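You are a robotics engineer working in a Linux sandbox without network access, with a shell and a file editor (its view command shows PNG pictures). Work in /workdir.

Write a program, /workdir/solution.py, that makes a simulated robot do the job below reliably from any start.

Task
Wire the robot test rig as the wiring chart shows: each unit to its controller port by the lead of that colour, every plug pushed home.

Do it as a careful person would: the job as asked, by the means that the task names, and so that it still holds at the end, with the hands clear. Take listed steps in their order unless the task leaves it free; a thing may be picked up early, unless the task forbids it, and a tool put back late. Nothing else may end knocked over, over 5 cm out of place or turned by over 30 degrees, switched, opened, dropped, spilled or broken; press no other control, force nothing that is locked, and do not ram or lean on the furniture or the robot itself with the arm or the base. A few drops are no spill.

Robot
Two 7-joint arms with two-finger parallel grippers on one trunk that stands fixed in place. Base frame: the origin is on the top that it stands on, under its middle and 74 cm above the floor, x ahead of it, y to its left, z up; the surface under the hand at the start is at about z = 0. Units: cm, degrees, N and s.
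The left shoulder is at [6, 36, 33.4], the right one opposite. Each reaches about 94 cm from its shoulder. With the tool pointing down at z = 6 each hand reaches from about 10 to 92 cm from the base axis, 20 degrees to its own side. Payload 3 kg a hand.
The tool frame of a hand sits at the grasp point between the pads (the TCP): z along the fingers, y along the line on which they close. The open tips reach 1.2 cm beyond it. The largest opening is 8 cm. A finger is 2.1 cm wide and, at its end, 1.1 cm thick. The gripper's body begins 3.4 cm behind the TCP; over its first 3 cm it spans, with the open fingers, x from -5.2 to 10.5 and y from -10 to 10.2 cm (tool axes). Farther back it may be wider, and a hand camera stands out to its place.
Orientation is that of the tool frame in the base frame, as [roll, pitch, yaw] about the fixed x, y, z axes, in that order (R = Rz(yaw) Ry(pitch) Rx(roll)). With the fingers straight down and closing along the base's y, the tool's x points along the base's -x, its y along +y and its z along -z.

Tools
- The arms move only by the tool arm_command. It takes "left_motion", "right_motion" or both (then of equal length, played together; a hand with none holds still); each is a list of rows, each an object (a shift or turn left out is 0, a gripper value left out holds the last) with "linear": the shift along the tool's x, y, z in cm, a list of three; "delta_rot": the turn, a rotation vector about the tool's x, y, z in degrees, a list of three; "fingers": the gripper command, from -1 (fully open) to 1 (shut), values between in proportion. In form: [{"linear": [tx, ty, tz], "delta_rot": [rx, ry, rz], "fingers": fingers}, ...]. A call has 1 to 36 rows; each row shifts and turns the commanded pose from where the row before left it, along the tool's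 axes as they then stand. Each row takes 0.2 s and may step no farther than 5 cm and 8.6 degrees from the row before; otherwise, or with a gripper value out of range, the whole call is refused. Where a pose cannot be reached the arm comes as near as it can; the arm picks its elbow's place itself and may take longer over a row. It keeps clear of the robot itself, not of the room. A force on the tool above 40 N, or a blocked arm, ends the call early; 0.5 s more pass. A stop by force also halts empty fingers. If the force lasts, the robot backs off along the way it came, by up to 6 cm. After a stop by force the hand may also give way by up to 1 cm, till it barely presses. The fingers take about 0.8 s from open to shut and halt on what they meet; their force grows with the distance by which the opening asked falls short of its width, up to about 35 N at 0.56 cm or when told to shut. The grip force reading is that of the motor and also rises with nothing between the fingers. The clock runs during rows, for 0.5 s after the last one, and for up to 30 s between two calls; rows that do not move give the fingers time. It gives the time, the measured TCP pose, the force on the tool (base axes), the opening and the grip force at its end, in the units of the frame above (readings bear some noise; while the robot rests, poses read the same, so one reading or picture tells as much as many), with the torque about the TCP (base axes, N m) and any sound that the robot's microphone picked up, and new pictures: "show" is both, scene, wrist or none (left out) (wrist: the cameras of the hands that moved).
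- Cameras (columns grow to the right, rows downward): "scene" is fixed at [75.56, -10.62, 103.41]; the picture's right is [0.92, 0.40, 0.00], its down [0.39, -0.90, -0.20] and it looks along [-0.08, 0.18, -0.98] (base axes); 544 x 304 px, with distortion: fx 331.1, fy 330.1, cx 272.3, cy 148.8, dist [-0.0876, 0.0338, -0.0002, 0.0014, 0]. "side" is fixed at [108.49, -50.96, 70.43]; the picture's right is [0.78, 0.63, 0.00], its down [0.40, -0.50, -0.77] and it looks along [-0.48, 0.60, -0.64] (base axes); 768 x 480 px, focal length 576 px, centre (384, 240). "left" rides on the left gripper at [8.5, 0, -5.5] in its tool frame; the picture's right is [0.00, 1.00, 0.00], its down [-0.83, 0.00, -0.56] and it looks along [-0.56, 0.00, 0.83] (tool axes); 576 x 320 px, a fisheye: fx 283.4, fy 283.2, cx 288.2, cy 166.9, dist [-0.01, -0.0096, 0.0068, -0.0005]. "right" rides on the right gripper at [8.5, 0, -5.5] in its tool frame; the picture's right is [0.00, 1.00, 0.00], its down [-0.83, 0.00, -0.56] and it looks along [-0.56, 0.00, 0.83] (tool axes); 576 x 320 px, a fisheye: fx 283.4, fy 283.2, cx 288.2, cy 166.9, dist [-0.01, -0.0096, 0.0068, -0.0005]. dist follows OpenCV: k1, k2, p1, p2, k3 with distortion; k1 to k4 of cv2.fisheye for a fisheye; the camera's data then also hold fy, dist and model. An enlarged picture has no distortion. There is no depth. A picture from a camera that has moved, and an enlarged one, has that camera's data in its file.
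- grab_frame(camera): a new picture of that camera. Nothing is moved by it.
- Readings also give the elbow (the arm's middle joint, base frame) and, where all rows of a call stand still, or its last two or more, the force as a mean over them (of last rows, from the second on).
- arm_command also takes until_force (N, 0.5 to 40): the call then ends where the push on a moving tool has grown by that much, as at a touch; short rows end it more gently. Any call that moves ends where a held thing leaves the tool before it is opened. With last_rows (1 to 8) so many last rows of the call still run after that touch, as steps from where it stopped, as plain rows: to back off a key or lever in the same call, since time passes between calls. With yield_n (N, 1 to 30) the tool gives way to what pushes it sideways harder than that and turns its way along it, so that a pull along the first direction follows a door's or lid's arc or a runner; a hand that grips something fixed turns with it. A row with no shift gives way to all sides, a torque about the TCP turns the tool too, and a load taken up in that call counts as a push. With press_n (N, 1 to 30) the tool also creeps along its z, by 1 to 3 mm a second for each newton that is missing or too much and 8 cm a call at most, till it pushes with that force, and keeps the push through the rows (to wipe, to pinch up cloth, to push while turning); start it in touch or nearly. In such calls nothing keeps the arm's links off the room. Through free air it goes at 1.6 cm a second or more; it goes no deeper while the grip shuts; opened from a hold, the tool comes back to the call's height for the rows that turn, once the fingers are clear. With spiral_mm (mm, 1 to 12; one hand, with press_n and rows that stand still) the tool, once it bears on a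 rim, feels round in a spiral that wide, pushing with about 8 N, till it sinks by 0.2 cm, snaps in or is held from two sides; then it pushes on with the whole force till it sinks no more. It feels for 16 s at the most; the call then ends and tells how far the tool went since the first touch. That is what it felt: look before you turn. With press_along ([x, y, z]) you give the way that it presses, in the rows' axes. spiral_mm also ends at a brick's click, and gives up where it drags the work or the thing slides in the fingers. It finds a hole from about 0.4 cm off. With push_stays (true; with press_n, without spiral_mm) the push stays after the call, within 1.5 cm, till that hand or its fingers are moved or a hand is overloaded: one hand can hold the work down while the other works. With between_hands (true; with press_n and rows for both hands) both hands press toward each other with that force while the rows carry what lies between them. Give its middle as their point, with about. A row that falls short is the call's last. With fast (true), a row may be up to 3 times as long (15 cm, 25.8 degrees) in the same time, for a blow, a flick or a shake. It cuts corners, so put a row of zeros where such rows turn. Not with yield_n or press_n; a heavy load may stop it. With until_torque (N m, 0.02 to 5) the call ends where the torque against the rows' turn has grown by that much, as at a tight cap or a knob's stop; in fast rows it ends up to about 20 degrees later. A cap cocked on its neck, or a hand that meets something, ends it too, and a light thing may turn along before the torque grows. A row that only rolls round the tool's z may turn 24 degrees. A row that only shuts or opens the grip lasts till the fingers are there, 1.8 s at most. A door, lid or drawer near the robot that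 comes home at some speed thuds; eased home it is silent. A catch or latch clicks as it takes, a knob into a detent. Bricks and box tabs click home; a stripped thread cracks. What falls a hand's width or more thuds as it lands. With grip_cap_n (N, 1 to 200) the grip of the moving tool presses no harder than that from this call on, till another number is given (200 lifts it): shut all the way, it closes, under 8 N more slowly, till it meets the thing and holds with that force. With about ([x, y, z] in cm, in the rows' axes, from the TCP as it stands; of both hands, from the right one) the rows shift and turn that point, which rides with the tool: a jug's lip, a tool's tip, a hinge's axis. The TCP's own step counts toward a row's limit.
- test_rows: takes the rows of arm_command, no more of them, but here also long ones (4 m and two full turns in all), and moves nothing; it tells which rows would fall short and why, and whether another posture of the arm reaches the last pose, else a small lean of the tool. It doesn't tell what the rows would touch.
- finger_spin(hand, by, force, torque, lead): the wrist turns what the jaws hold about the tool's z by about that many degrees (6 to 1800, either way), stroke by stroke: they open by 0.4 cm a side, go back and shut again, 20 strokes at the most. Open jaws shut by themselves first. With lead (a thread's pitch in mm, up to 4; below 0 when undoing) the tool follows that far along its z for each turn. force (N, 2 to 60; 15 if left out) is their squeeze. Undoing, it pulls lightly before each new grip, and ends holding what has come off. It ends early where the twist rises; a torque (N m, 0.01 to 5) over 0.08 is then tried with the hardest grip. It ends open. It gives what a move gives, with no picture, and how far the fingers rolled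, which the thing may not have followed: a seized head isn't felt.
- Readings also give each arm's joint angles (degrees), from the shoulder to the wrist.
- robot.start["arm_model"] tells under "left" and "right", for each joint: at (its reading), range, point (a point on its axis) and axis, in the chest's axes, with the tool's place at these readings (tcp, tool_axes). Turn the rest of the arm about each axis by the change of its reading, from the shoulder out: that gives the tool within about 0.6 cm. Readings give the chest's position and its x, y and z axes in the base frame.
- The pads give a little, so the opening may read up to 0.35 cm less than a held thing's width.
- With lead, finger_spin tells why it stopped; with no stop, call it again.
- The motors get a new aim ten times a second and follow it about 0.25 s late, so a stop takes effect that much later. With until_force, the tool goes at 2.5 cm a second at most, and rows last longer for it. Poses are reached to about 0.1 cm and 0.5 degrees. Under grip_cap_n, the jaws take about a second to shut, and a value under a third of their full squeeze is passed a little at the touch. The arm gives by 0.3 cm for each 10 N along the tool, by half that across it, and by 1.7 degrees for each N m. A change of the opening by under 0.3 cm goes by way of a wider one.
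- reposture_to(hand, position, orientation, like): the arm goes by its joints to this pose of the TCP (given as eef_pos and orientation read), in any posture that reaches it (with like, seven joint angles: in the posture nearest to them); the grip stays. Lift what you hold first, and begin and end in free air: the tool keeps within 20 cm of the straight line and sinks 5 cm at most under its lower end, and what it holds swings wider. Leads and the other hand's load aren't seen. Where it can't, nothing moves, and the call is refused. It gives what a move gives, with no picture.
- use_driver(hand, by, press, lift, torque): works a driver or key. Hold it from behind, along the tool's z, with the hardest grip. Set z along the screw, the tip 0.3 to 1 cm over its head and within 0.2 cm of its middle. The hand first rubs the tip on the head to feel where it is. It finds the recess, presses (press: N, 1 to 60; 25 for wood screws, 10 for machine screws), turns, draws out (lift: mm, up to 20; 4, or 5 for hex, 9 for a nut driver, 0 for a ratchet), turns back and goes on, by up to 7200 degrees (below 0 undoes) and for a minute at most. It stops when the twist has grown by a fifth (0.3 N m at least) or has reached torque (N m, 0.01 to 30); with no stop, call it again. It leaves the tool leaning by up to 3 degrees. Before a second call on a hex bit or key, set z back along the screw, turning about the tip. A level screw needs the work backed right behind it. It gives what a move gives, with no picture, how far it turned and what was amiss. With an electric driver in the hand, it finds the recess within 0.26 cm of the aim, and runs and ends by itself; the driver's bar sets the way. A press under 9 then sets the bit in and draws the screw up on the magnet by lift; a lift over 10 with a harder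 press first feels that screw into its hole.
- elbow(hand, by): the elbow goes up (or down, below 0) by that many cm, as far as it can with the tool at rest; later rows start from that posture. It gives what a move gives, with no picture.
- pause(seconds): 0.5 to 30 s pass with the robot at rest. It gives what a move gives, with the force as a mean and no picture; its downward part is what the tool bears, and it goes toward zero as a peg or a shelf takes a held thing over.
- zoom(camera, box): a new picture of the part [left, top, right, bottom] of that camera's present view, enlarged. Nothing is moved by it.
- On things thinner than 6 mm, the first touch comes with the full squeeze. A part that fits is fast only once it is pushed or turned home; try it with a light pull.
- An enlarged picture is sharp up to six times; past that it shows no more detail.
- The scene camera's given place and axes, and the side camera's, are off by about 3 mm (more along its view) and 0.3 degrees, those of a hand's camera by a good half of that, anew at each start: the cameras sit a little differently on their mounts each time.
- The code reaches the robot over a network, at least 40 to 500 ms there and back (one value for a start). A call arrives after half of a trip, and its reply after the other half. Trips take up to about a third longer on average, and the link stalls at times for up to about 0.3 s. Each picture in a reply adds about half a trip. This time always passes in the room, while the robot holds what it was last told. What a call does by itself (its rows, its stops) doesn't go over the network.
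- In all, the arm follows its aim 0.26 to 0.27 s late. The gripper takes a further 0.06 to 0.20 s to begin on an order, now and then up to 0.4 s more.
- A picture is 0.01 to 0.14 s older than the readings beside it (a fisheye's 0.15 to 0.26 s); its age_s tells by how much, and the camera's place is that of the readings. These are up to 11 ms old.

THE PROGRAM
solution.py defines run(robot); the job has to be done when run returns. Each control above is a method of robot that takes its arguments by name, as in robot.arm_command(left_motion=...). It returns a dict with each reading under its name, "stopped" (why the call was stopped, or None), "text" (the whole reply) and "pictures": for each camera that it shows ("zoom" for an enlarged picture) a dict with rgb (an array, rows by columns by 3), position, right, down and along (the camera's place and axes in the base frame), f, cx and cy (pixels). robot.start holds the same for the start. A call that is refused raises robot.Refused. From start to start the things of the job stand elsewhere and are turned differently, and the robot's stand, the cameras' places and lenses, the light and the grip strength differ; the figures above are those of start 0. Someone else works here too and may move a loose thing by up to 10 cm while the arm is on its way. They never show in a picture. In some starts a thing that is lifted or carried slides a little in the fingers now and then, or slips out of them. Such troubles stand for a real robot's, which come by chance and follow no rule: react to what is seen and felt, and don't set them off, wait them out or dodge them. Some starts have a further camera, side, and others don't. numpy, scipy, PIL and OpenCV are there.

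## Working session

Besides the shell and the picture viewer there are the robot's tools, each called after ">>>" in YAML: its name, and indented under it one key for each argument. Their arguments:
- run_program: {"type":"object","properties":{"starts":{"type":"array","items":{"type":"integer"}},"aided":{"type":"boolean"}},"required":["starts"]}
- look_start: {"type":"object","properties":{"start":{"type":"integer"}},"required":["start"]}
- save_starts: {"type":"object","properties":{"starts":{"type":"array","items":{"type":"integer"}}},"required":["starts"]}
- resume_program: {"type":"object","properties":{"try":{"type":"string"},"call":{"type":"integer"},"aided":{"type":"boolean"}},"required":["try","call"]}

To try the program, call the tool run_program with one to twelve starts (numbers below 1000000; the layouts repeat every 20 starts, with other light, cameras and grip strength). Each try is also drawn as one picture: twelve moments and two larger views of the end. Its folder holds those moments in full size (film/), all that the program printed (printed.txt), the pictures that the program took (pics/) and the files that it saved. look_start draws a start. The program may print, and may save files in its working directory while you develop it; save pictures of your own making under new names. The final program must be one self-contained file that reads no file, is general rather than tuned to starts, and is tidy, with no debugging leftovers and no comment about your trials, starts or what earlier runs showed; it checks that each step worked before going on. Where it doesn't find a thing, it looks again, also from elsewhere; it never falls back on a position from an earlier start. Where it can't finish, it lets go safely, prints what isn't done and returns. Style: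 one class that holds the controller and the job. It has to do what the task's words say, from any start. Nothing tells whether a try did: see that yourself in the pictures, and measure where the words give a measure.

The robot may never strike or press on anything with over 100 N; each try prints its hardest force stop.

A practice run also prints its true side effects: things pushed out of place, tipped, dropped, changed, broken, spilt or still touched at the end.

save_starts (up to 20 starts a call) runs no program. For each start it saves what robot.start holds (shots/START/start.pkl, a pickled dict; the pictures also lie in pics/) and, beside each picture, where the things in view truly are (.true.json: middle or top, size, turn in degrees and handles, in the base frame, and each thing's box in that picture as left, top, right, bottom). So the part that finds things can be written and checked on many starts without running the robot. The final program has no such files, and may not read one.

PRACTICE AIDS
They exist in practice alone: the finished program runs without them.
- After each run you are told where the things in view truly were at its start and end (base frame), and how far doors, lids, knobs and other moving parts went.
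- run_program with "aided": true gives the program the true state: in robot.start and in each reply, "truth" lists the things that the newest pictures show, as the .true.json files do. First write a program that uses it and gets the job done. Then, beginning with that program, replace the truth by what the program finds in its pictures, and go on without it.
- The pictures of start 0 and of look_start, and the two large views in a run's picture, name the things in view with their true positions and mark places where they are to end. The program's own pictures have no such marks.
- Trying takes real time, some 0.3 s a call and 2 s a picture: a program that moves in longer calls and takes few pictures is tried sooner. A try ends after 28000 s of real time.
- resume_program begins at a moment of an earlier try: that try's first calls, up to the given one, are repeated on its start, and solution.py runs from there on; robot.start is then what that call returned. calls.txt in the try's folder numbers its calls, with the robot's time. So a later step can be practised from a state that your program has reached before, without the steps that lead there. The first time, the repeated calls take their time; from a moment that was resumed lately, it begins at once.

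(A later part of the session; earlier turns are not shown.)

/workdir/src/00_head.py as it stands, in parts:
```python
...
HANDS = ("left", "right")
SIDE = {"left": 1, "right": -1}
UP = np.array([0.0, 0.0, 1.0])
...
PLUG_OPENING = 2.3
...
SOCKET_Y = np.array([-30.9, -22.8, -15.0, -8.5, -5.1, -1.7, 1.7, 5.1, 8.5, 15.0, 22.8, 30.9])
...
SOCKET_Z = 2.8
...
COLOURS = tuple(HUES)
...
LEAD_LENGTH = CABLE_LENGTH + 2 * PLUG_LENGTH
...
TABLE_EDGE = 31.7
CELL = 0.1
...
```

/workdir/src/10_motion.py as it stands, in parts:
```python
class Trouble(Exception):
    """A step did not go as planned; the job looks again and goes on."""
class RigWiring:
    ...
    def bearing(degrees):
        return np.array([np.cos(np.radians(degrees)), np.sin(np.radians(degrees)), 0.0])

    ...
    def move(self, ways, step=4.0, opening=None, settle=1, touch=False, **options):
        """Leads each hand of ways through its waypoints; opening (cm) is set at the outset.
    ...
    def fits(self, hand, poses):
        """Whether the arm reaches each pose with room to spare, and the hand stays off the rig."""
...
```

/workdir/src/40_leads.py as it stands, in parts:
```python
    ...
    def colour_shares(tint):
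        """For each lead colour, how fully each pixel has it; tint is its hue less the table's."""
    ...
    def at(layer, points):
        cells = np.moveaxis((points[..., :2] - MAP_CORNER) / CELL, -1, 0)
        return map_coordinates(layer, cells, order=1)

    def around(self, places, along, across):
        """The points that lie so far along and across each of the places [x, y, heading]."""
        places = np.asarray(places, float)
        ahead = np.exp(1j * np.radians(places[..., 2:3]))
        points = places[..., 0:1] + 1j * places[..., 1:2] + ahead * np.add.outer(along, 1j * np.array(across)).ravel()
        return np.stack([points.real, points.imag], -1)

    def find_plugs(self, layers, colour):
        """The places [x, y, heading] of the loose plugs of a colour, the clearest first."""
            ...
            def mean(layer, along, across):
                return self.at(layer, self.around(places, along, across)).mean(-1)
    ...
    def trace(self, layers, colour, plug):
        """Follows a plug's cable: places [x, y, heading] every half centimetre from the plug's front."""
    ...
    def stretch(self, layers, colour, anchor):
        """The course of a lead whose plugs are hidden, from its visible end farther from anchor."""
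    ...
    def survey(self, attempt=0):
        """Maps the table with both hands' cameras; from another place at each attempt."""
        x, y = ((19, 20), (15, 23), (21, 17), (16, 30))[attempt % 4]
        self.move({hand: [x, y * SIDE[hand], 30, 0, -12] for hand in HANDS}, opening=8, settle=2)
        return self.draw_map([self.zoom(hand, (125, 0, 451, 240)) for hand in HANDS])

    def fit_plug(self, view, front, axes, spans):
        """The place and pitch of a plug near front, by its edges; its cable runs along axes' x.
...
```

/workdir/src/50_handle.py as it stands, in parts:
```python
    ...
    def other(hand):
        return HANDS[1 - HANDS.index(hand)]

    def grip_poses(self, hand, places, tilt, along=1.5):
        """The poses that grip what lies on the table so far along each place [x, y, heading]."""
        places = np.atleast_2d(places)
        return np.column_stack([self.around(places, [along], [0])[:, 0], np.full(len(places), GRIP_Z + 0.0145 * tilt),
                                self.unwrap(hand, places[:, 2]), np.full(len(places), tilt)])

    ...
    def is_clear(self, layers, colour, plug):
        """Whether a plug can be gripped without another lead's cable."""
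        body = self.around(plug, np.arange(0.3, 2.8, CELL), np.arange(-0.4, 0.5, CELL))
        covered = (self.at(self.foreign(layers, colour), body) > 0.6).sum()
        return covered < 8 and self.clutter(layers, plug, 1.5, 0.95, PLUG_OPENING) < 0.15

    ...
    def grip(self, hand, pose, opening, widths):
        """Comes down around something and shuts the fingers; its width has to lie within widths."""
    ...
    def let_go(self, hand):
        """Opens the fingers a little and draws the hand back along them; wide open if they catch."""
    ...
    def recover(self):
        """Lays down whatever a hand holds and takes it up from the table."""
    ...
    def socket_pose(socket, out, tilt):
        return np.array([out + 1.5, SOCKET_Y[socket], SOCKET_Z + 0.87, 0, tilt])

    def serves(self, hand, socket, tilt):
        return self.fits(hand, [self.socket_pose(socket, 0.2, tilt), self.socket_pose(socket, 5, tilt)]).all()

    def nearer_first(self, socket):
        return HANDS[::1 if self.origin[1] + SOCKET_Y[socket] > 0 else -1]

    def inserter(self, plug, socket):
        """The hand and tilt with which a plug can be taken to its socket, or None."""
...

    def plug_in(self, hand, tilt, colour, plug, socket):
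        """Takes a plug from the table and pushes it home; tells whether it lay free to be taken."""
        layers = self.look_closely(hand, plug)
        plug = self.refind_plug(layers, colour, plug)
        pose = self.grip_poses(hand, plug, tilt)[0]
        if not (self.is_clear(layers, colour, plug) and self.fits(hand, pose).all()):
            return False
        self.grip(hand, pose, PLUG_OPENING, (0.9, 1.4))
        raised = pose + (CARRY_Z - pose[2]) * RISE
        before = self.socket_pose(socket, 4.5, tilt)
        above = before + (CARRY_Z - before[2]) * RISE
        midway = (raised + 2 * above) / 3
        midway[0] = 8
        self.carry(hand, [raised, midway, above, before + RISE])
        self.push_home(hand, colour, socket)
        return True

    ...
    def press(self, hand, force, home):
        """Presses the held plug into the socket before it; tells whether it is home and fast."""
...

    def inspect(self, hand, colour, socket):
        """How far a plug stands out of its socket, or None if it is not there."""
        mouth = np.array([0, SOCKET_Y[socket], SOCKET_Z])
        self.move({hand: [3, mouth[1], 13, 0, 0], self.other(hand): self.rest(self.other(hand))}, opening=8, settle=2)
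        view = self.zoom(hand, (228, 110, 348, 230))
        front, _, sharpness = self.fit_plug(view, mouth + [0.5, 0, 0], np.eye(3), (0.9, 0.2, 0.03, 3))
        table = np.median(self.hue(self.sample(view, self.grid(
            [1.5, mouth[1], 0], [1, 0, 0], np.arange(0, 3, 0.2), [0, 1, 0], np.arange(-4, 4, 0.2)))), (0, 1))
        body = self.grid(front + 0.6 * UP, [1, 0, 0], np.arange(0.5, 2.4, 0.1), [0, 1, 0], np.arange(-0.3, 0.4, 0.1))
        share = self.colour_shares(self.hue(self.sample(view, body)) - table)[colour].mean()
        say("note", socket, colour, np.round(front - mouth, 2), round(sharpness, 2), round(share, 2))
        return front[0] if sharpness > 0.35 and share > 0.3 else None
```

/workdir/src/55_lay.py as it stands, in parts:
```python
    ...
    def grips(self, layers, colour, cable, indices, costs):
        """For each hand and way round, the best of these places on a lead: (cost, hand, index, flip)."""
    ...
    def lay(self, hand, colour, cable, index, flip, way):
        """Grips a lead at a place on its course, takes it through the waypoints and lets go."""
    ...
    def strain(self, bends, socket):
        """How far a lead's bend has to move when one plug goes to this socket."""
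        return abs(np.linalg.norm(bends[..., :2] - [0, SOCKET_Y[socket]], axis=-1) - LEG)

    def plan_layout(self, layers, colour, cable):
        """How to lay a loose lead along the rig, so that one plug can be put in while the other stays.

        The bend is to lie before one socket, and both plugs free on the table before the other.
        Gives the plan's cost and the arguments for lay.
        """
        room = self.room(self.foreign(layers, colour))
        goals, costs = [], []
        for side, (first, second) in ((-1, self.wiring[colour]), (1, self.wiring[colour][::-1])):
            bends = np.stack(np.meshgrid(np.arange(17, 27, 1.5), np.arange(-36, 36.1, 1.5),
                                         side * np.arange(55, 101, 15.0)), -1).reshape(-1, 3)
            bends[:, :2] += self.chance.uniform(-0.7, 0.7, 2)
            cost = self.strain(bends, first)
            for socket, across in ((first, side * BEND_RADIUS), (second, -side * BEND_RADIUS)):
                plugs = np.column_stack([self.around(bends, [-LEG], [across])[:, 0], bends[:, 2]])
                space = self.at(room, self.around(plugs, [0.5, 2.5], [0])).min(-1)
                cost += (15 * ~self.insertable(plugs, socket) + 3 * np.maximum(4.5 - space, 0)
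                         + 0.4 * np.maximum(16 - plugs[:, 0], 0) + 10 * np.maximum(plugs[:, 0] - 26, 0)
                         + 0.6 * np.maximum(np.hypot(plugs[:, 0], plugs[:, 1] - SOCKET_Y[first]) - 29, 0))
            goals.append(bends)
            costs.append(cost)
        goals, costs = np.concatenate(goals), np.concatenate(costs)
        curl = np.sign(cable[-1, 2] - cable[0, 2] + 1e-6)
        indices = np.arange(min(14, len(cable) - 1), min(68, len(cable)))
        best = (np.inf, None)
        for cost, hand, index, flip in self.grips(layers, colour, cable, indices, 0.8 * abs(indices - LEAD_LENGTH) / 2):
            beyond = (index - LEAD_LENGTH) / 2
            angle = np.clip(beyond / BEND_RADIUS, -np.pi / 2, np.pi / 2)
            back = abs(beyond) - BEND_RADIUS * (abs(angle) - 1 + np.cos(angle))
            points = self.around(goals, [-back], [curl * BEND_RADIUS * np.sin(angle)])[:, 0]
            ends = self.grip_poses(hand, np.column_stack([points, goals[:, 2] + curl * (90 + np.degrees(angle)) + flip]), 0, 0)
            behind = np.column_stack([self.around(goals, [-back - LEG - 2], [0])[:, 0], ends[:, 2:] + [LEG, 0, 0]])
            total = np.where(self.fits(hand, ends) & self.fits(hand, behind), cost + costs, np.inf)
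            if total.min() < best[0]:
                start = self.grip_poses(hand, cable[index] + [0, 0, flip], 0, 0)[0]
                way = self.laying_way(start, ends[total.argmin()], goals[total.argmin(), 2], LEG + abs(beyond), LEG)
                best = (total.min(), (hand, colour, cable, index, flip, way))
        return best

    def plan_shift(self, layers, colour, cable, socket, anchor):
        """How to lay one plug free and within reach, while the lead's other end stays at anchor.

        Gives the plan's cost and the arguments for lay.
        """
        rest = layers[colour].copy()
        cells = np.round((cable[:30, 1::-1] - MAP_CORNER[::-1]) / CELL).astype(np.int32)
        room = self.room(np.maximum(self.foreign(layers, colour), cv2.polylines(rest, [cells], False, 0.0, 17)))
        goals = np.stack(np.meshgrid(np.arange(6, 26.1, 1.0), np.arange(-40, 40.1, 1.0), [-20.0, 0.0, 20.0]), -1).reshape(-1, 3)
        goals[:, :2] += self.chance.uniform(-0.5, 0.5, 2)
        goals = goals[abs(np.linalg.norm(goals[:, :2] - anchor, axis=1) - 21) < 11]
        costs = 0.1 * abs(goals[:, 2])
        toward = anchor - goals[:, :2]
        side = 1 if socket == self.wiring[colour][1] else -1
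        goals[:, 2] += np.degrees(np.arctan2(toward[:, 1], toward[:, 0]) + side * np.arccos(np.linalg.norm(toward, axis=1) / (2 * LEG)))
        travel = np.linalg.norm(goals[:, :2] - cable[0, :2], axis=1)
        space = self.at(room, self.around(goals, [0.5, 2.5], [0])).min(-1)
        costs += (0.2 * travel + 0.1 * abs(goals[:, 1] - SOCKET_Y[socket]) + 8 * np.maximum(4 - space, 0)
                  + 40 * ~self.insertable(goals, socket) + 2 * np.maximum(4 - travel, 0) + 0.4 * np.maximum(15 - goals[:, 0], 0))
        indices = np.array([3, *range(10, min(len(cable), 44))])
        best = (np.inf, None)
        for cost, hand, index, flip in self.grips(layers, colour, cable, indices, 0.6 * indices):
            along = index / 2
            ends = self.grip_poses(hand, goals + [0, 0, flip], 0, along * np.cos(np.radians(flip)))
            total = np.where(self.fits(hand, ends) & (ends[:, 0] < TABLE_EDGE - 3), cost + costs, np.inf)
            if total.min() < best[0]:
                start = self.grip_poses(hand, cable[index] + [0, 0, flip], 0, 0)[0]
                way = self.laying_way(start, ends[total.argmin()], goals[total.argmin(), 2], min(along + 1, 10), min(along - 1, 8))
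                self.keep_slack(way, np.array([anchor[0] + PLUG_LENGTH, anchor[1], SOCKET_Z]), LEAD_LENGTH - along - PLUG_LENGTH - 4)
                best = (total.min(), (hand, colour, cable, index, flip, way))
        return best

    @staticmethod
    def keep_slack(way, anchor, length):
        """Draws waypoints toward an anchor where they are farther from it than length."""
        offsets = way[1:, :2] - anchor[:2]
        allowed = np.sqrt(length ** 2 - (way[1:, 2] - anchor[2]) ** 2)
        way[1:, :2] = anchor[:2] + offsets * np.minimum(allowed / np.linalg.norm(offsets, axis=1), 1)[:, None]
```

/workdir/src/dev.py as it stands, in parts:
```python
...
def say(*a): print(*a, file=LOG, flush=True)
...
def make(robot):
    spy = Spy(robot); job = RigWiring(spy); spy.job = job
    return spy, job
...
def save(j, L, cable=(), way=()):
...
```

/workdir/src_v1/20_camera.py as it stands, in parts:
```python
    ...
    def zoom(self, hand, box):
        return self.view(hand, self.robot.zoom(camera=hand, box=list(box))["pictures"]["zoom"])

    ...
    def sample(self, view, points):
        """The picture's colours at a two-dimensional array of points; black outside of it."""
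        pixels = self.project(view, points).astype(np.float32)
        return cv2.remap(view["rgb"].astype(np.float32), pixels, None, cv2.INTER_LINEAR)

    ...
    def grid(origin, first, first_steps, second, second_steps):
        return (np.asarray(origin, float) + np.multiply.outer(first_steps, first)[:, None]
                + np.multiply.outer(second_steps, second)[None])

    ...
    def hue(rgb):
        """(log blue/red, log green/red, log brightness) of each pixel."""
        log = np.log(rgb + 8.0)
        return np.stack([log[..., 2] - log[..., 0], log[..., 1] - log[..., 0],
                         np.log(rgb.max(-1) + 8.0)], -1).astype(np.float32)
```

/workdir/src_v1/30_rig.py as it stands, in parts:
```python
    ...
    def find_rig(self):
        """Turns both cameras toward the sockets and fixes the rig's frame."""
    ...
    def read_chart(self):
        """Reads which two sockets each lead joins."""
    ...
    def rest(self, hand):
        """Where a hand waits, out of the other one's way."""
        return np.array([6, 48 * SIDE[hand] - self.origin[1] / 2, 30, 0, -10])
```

View /workdir/tmp/m.jpg

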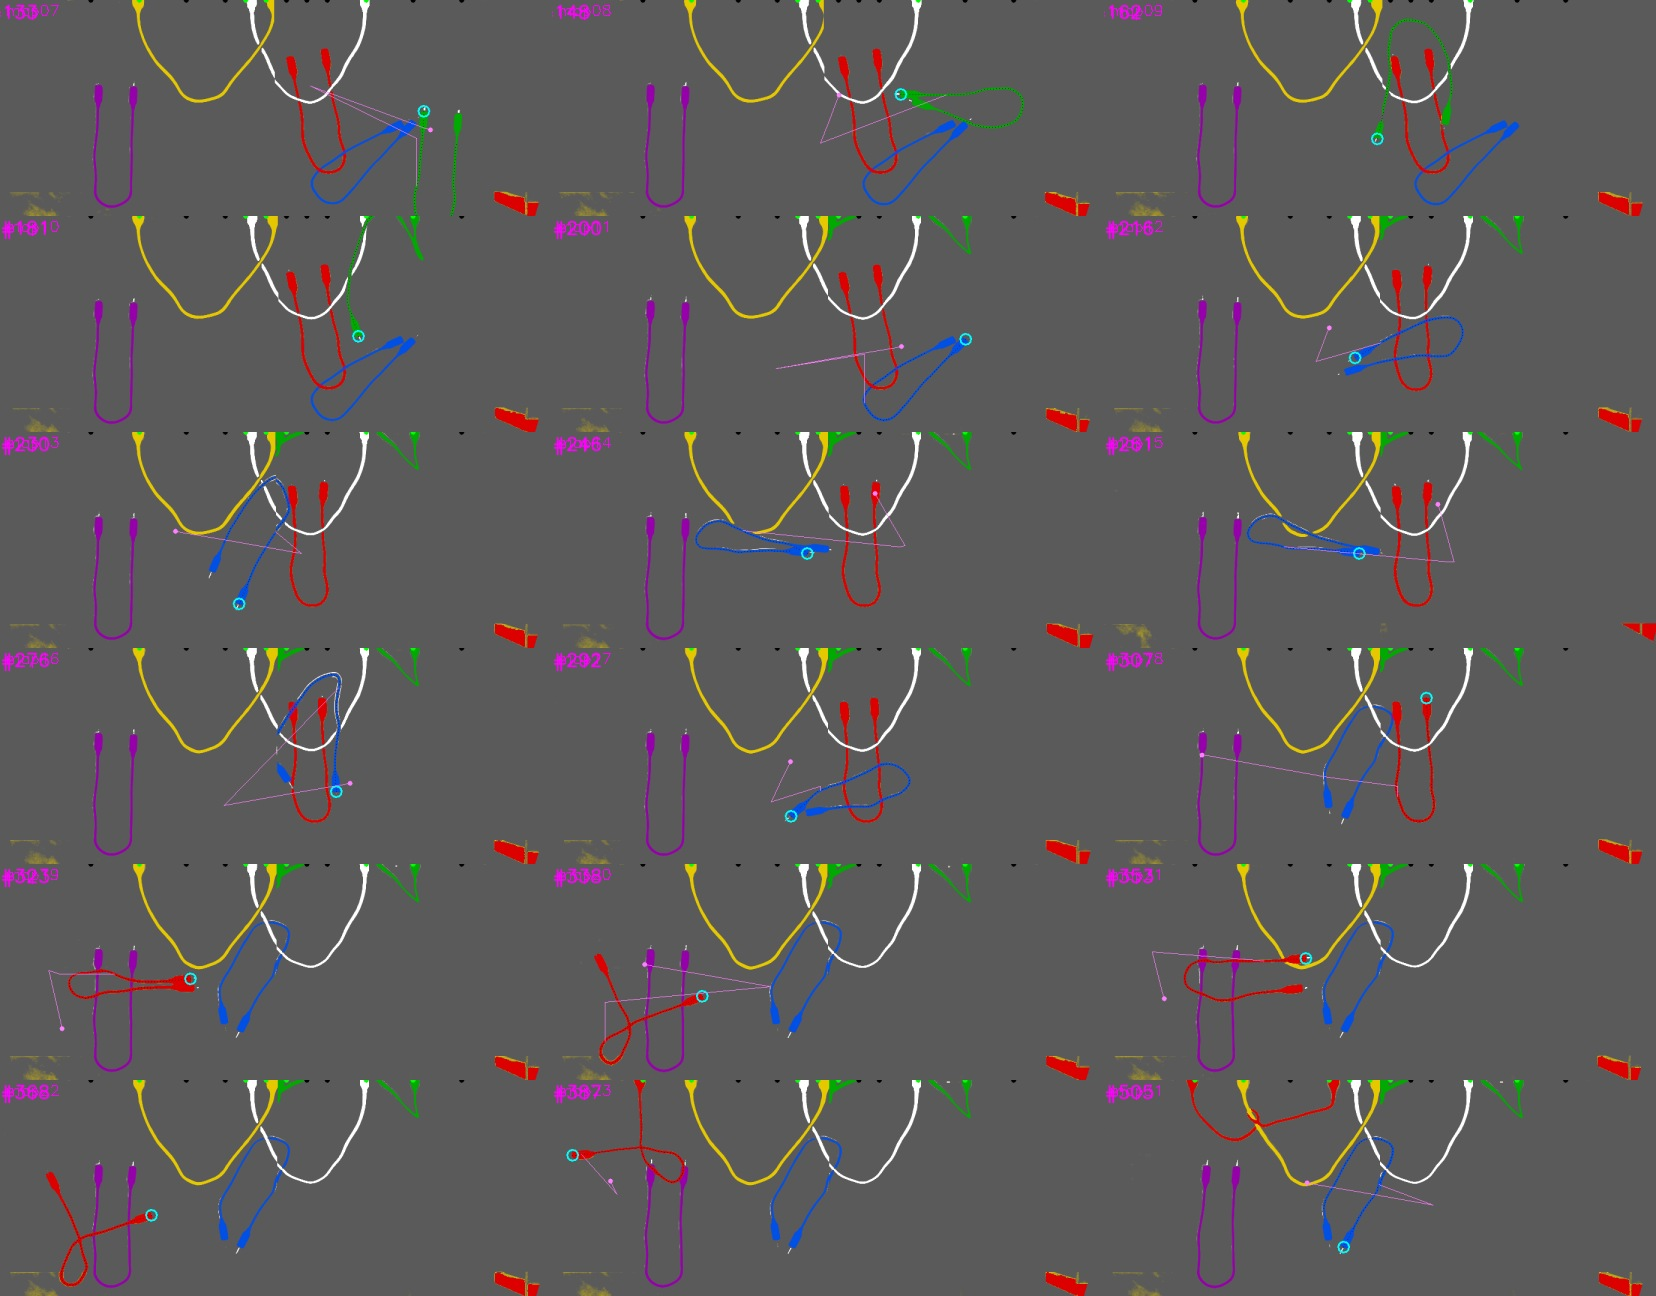

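```bash
cd /workdir && grep -n -B6 "^TROUBLE" runs/010_start2/log.txt | cut -c1-170 | head -12; python3 - <<'E'
p='/workdir/src/00_head.py'; s=open(p).read()
s=s.replace("-30.9","-30.6").replace("30.9]","30.6]")
open(p,'w').write(s)
p='/workdir/src/55_lay.py'; s=open(p).read()
s=s.replace("side * np.arange(55, 101, 15.0)","side * np.arange(50, 96, 15.0)")
s=s.replace("cost = self.strain(bends, first)\n","cost = self.strain(bends, first) + np.maximum(3 - self.at(room, bends), 0)\n")
s=s.replace("10 * np.maximum(plugs[:, 0] - 26, 0)","5 * np.maximum(plugs[:, 0] - 25, 0)")
s=s.replace("""        indices = np.arange(min(14, len(cable) - 1), min(68, len(cable)))
        best = (np.inf, None)
        for cost, hand, index, flip in self.grips(layers, colour, cable, indices, 0.8 * abs(indices - LEAD_LENGTH) / 2):
""","""        indices = np.arange(min(14, len(cable) - 1), min(68, len(cable)))
        off_middle = np.interp(abs(indices - LEAD_LENGTH) / 2, [0, 1.5, 5, 14], [0, 1, 10, 16])
        best = (np.inf, None)
        for cost, hand, index, flip in self.grips(layers, colour, cable, indices, off_middle):
""")
s=s.replace("0.1 * abs(goals[:, 1] - SOCKET_Y[socket]) + 8","0.4 * abs(goals[:, 1] - SOCKET_Y[socket]) + 8")
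s=s.replace("""            ends = self.grip_poses(hand, goals + [0, 0, flip], 0, along * np.cos(np.radians(flip)))
            total = np.where(self.fits(hand, ends) & (ends[:, 0] < TABLE_EDGE - 3), cost + costs, np.inf)
            if total.min() < best[0]:
                start = self.grip_poses(hand, cable[index] + [0, 0, flip], 0, 0)[0]
""","""            start = self.grip_poses(hand, cable[index] + [0, 0, flip], 0, 0)[0]
            ends = self.grip_poses(hand, goals, 0, along)
            ends[:, 3] = start[3] + self.wrap(goals[:, 2] - cable[index, 2])
            total = np.where(self.fits(hand, ends) & (ends[:, 0] < TABLE_EDGE - 3), cost + costs, np.inf)
            if total.min() < best[0]:
""")
s=s.replace("def plan_shift(self, layers, colour, cable, socket, anchor):\n        \"\"\"How to lay one plug free and within reach, while the lead's other end stays at anchor.","def plan_shift(self, layers, colour, cable, socket, anchor):\n        \"\"\"How to lay a lead's loose plug free and within reach, while the other stays seated at anchor.")
open(p,'w').write(s)
p='/workdir/src/10_motion.py'; s=open(p).read()
s=s.replace('''    @staticmethod
    def unwrap(hand, heading):
        """The heading on the turn that this hand's wrist can make."""
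        middle = 70 * SIDE[hand]
        return (heading - middle + 180) % 360 - 180 + middle
''','''    @staticmethod
    def wrap(degrees):
        return (degrees + 180) % 360 - 180

    def unwrap(self, hand, heading):
        """The heading on the turn that this hand's wrist can make."""
        middle = 70 * SIDE[hand]
        return self.wrap(heading - middle) + middle
''')
open(p,'w').write(s)
p='/workdir/src/50_handle.py'; s=open(p).read()
i=s.index("    def inspect(self")
s=s[:i]+'''    def gap(self, colour, socket):
        """How far a plug stands out of its socket, or None if it is not seen there from any side."""
        mouth = np.array([0, SOCKET_Y[socket], SOCKET_Z])
        hand = self.nearer_first(socket)[0]
        ground = self.grid([1.5, mouth[1], 0], [1, 0, 0], np.arange(0, 3, 0.2), [0, 1, 0], np.arange(-4, 4, 0.2))
        for out, aside, z in ((3, 0, 13), (6, 3, 11), (0, -3, 14)):
            self.move({hand: [out, mouth[1] + aside, z, 0, 0], self.other(hand): self.rest(self.other(hand))}, opening=8, settle=2)
            column, row = np.round(self.fisheye_pixel(hand, mouth + [1.5, 0, 0])).tolist()
            view = self.zoom(hand, (column - 60, row - 60, column + 60, row + 60))
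            front, _, sharpness = self.fit_plug(view, mouth + [0.5, 0, 0], np.eye(3), (0.9, 0.2, 0.03, 3))
            body = self.grid(front + 0.6 * UP, [1, 0, 0], np.arange(0.5, 2.4, 0.1), [0, 1, 0], np.arange(-0.3, 0.4, 0.1))
            tint = self.hue(self.sample(view, body)) - np.median(self.hue(self.sample(view, ground)), (0, 1))
            share = self.colour_shares(tint)[colour].mean()
            say("note", socket, colour[0], round(front[0], 2), round(sharpness, 2), round(share, 1))
            if sharpness > 0.55 and share > 0.5:
                return front[0]
        return None

    def reseat(self, colour, socket, gap):
        """Grips a plug that stands loose in its socket and pushes it home."""
        hand = self.nearer_first(socket)[0]
        pose = self.socket_pose(socket, gap, 17 if self.serves(hand, socket, 17) else 21)
        self.grip(hand, pose, PLUG_OPENING, (0.9, 1.4))
        if not self.press(hand, 28, pose - [gap, 0, 0, 0, 0]):
            raise Trouble("the plug did not go in")
        self.plugged.add(socket)
        self.let_go(hand)
'''
s=s.replace('''        for out, aside, z in ((3, 0, 13), (6, 3, 11), (0, -3, 14)):
            self.move({hand: [out, mouth[1] + aside, z, 0, 0], self.other(hand): self.rest(self.other(hand))}, opening=8, settle=2)
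            column, row = np.round(self.fisheye_pixel(hand, mouth + [1.5, 0, 0])).tolist()
            view = self.zoom(hand, (column - 60, row - 60, column + 60, row + 60))
''','''        for heading in (0, 30, -30):
            pose = [*(mouth + [1.3, 0, 10.2] + 1.7 * self.bearing(heading)), heading, 0]
            self.move({hand: pose, self.other(hand): self.rest(self.other(hand))}, opening=8, settle=2)
            view = self.zoom(hand, (228, 110, 348, 230))
''')
open(p,'w').write(s)
E
cat > src/60_job.py <<'EOF'

    # ------------------------------------------------------------------ the job

    def open_sockets(self, colour):
        return [socket for socket in self.wiring[colour] if socket not in self.plugged]

    def courses(self, layers, colour):
        """A lead's course from each of its loose plugs that is in sight."""
        plugs = self.find_plugs(layers, colour)[:len(self.open_sockets(colour))]
        return [self.trace(layers, colour, plug) for plug in plugs]

    def crossings(self, layers, colour, cable):
        """Roughly how often other loose leads lie over a lead."""
        above = [layers[other] for other in COLOURS if other != colour and self.open_sockets(other)]
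        points = self.around(cable[2:], np.arange(0, 0.5, CELL), [0])
        hidden = self.at(np.max(above + [0 * layers[colour]], 0), points) - self.at(layers[colour], points)
        return np.clip(2 * hidden, 0, 1).sum() * CELL / 0.4

    def next_lead(self, layers, colours):
        """The lead that lies on top and can best be laid out."""
        def cost(colour):
            cables = self.courses(layers, colour)
            if not cables:
                return 60 + 3 * self.rounds[colour]
            cable = max(cables, key=len)
            laying = self.plan_layout(layers, colour, cable)[0] if len(self.open_sockets(colour)) == 2 else -10
            say("cost", colour, round(laying, 1), round(self.crossings(layers, colour, cable), 1))
            return min(laying, 40) + 12 * min(self.crossings(layers, colour, cable), 2) + 3 * self.rounds[colour]
        return min(colours, key=cost)

    def first_end(self, layers, colour, cables):
        """The plug of a loose lead that can go in as the lead lies, and its socket; or None.

        The two ends keep their sides, so that the lead is not twisted, and the plug on the side
        to which the bend points goes first. The more rounds the lead has taken, the less is asked.
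        """
        if len(cables) < 2:
            return None
        cables = sorted(cables, key=lambda cable: cable[0, 2] - cable[-1, 2])
        ends = list(zip(cables, self.wiring[colour]))
        (first, socket), (second, other) = ends[::-1 if sum(self.bearing(cable[0, 2])[1] for cable in cables) > 0 else 1]
        possible = (self.is_clear(layers, colour, first[0]) and self.inserter(first[0], socket) and abs(self.wrap(first[0, 2])) < 135
                    and self.strain(first[min(41, len(first) - 1)], socket) < 4 + 2 * self.rounds[colour])
        orderly = (self.is_clear(layers, colour, second[0]) and self.inserter(second[0], other)
                   and abs(self.wrap(first[0, 2] - second[0, 2])) < 60)
        say("ready", bool(possible), bool(orderly))
        return (first[0], socket) if possible and (orderly or self.rounds[colour] > 3) else None

    def begin_lead(self, layers, colour):
        """Puts in the first plug of a loose lead, or lays the lead out for that."""
        cables = self.courses(layers, colour)
        end = self.first_end(layers, colour, cables)
        if end:
            say("==", colour, "first", end[1], end[0]); save(self, layers, cables[0])
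        if end and self.plug_in(colour, *end):
            return
        cable = max(cables, key=len) if cables else self.stretch(layers, colour, np.zeros(2))
        cost, plan = self.plan_layout(layers, colour, cable)
        say("note SHIFT" if end else "==", colour, "LAY", *[c[0] for c in cables], round(cost, 1), plan and (plan[0], plan[3] / 2, plan[5][-1]))
        if not end: save(self, layers, cable, plan[5] if plan else ())
        if not plan:
            raise Trouble(f"the {colour} lead cannot be gripped")
        self.lay(*plan)

    def finish_lead(self, layers, colour, socket):
        """Puts in the second plug of a lead, or lays it free for that."""
        cables = self.courses(layers, colour)
        say("==", colour, "second", socket, *[c[0] for c in cables]); save(self, layers, *cables)
        if cables and self.is_clear(layers, colour, cables[0][0]) and self.plug_in(colour, cables[0][0], socket):
            return
        if not cables and self.confirm(colour, socket):
            return
        anchor = np.array([0, SOCKET_Y[sum(self.wiring[colour]) - socket]])
        cable = cables[0] if cables else self.stretch(layers, colour, anchor)
        cost, plan = self.plan_shift(layers, colour, cable, socket, anchor)
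        if not plan:
            raise Trouble(f"the {colour} lead cannot be gripped")
        say("note SHIFT", round(cost, 1), plan[0], plan[3] / 2, plan[5][-1])
        self.lay(*plan)

    def confirm(self, colour, socket):
        """Looks whether a plug is in its socket, and pushes it home if it stands out."""
        self.plugged.discard(socket)
        gap = self.gap(colour, socket)
        if gap is None:
            return False
        if gap > 0.35:
            self.reseat(colour, socket, gap)
        self.plugged.add(socket)
        return True

    def all_home(self):
        """Looks at every plug once more."""
        colours = {socket: colour for colour, sockets in self.wiring.items() for socket in sockets}
        return all([self.confirm(colours[socket], socket) for socket in sorted(colours)])

    def wire(self):
        """Works through the leads, looking anew before each step; tells whether all plugs are home."""
        colour, setbacks = None, 0
        for _ in range(40):
            colours = [name for name in COLOURS if self.open_sockets(name)]
            try:
                if not colours:
                    save(self, self.survey())
                    if self.all_home():
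                        return True
                    continue
                layers = self.survey(setbacks)
                if colour not in colours or self.rounds[colour] % 7 == 0:
                    colour = self.next_lead(layers, colours)
                self.rounds[colour] += 1
                sockets = self.open_sockets(colour)
                if len(sockets) == 2:
                    self.begin_lead(layers, colour)
                else:
                    self.finish_lead(layers, colour, sockets[0])
                setbacks = 0
            except Trouble as trouble:
                say("TROUBLE", trouble)
                setbacks += 1
                self.recover()
        return False

    def run(self):
        self.find_rig()
        self.read_chart()
        self.wire()
        self.move({hand: self.rest(hand) for hand in HANDS})
EOF
python3 - <<'E'
p='/workdir/src/50_handle.py'; s=open(p).read()
s=s.replace('''    def plug_in(self, hand, tilt, colour, plug, socket):
        """Takes a plug from the table and pushes it home; tells whether it lay free to be taken."""
''','''    def plug_in(self, colour, plug, socket):
        """Takes a plug from the table and pushes it home; tells whether it could be taken."""
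        choice = self.inserter(plug, socket)
        if not choice:
            return False
        hand, tilt = choice
''')
open(p,'w').write(s)
p='/workdir/src/60_job.py'; s=open(p).read()
s=s.replace("< 4 + 2 * self.rounds[colour])","< 2 + 2 * self.rounds[colour])").replace("self.rounds[colour] > 3)","self.rounds[colour] > 4)")
open(p,'w').write(s)
E
./build.sh dev.py x2.py; python3 tmp/pl.py runs/006_start{2,16,19} runs/007_start3 | cut -c1-200
```

```text
296-#249 t=736 l3 [ 16.49 -14.31   7.24  63.69  -0.1 ] err[-0.07  0.01 -0.05] F[0.5, -0.2, -0.2] w1.6  
297-#250 t=738 l4 [ 16.47 -14.28   3.12  63.59  -0.1 ] err[-0.09  0.04  0.03] F[-0.2, -0.2, 0.0] w1.6  
298-#251 t=740 l6 [ 16.66 -14.25   1.74  63.59  -0.1 ] err[0.12 0.06 0.07] F[-0.3, 0.2, 0.6] w1.6 {'until_force': 4} 
299-#252 t=742 l6 [ 16.61 -14.23   1.25  63.59  -0.1 ] err[0.04 0.06 0.01] F[0.2, 0.5, 0.5] w1.6 {'until_force': 4} 
300-#253 t=744 l2 [ 16.61 -14.23   1.25  63.69  -0.1 ] err[0.03 0.05 0.01] F[0.2, 0.6, 1.0] w0.37  
301-#254 t=748 l26 [ 16.29 -14.25  10.05  63.39   0.  ] err[  5.14 -22.57   6.56] F[-3.3, -0.3, -2.2] w0.37 {'until_force': 5} STOP row 5 (left hand): the force on the to
302:TROUBLE stopped in row 5 (left hand): the force on the tool changed by as much as was asked; the commanded pose now lies on the row's line, as far along as the tool g
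1109 solution.py
start2 r20.5/2.299999952316284 y2.5/1.7999999523162842 g31.9/0.0 b16.6/1.5 p44.1/0.0 w5.4/0.0 white right 19.5 0 -42.0 [18.1 11.2  2.2 11.7  0. ] 2.6s
start16 r18.3/0.0 y2.9/0.0 g14.8/0.0 b18.2/0.0 p42.4/0.0 w19.2/3.799999952316284 yellow right 21.0 180 -91.0 [  17.6  -33.2    2.2 -177.1    0. ] 2.4s
start19 r13.5/0.0 y7.7/0.0 g22.3/0.5 b8.7/0.0 p31.8/0.0 w2.3/0.0 white left 19.5 0 -12.0 [18.1 16.9  2.2 26.7  0. ] 2.3s
start3 r23.3/0.0 y10.6/0.0 g12.0/3.799999952316284 b15.5/1.7000000476837158 p41.2/0.0 w2.3/0.0 white left 20.5 0 89.0 [ 19.3  12.7   2.2 168.    0. ] 2.3s
```

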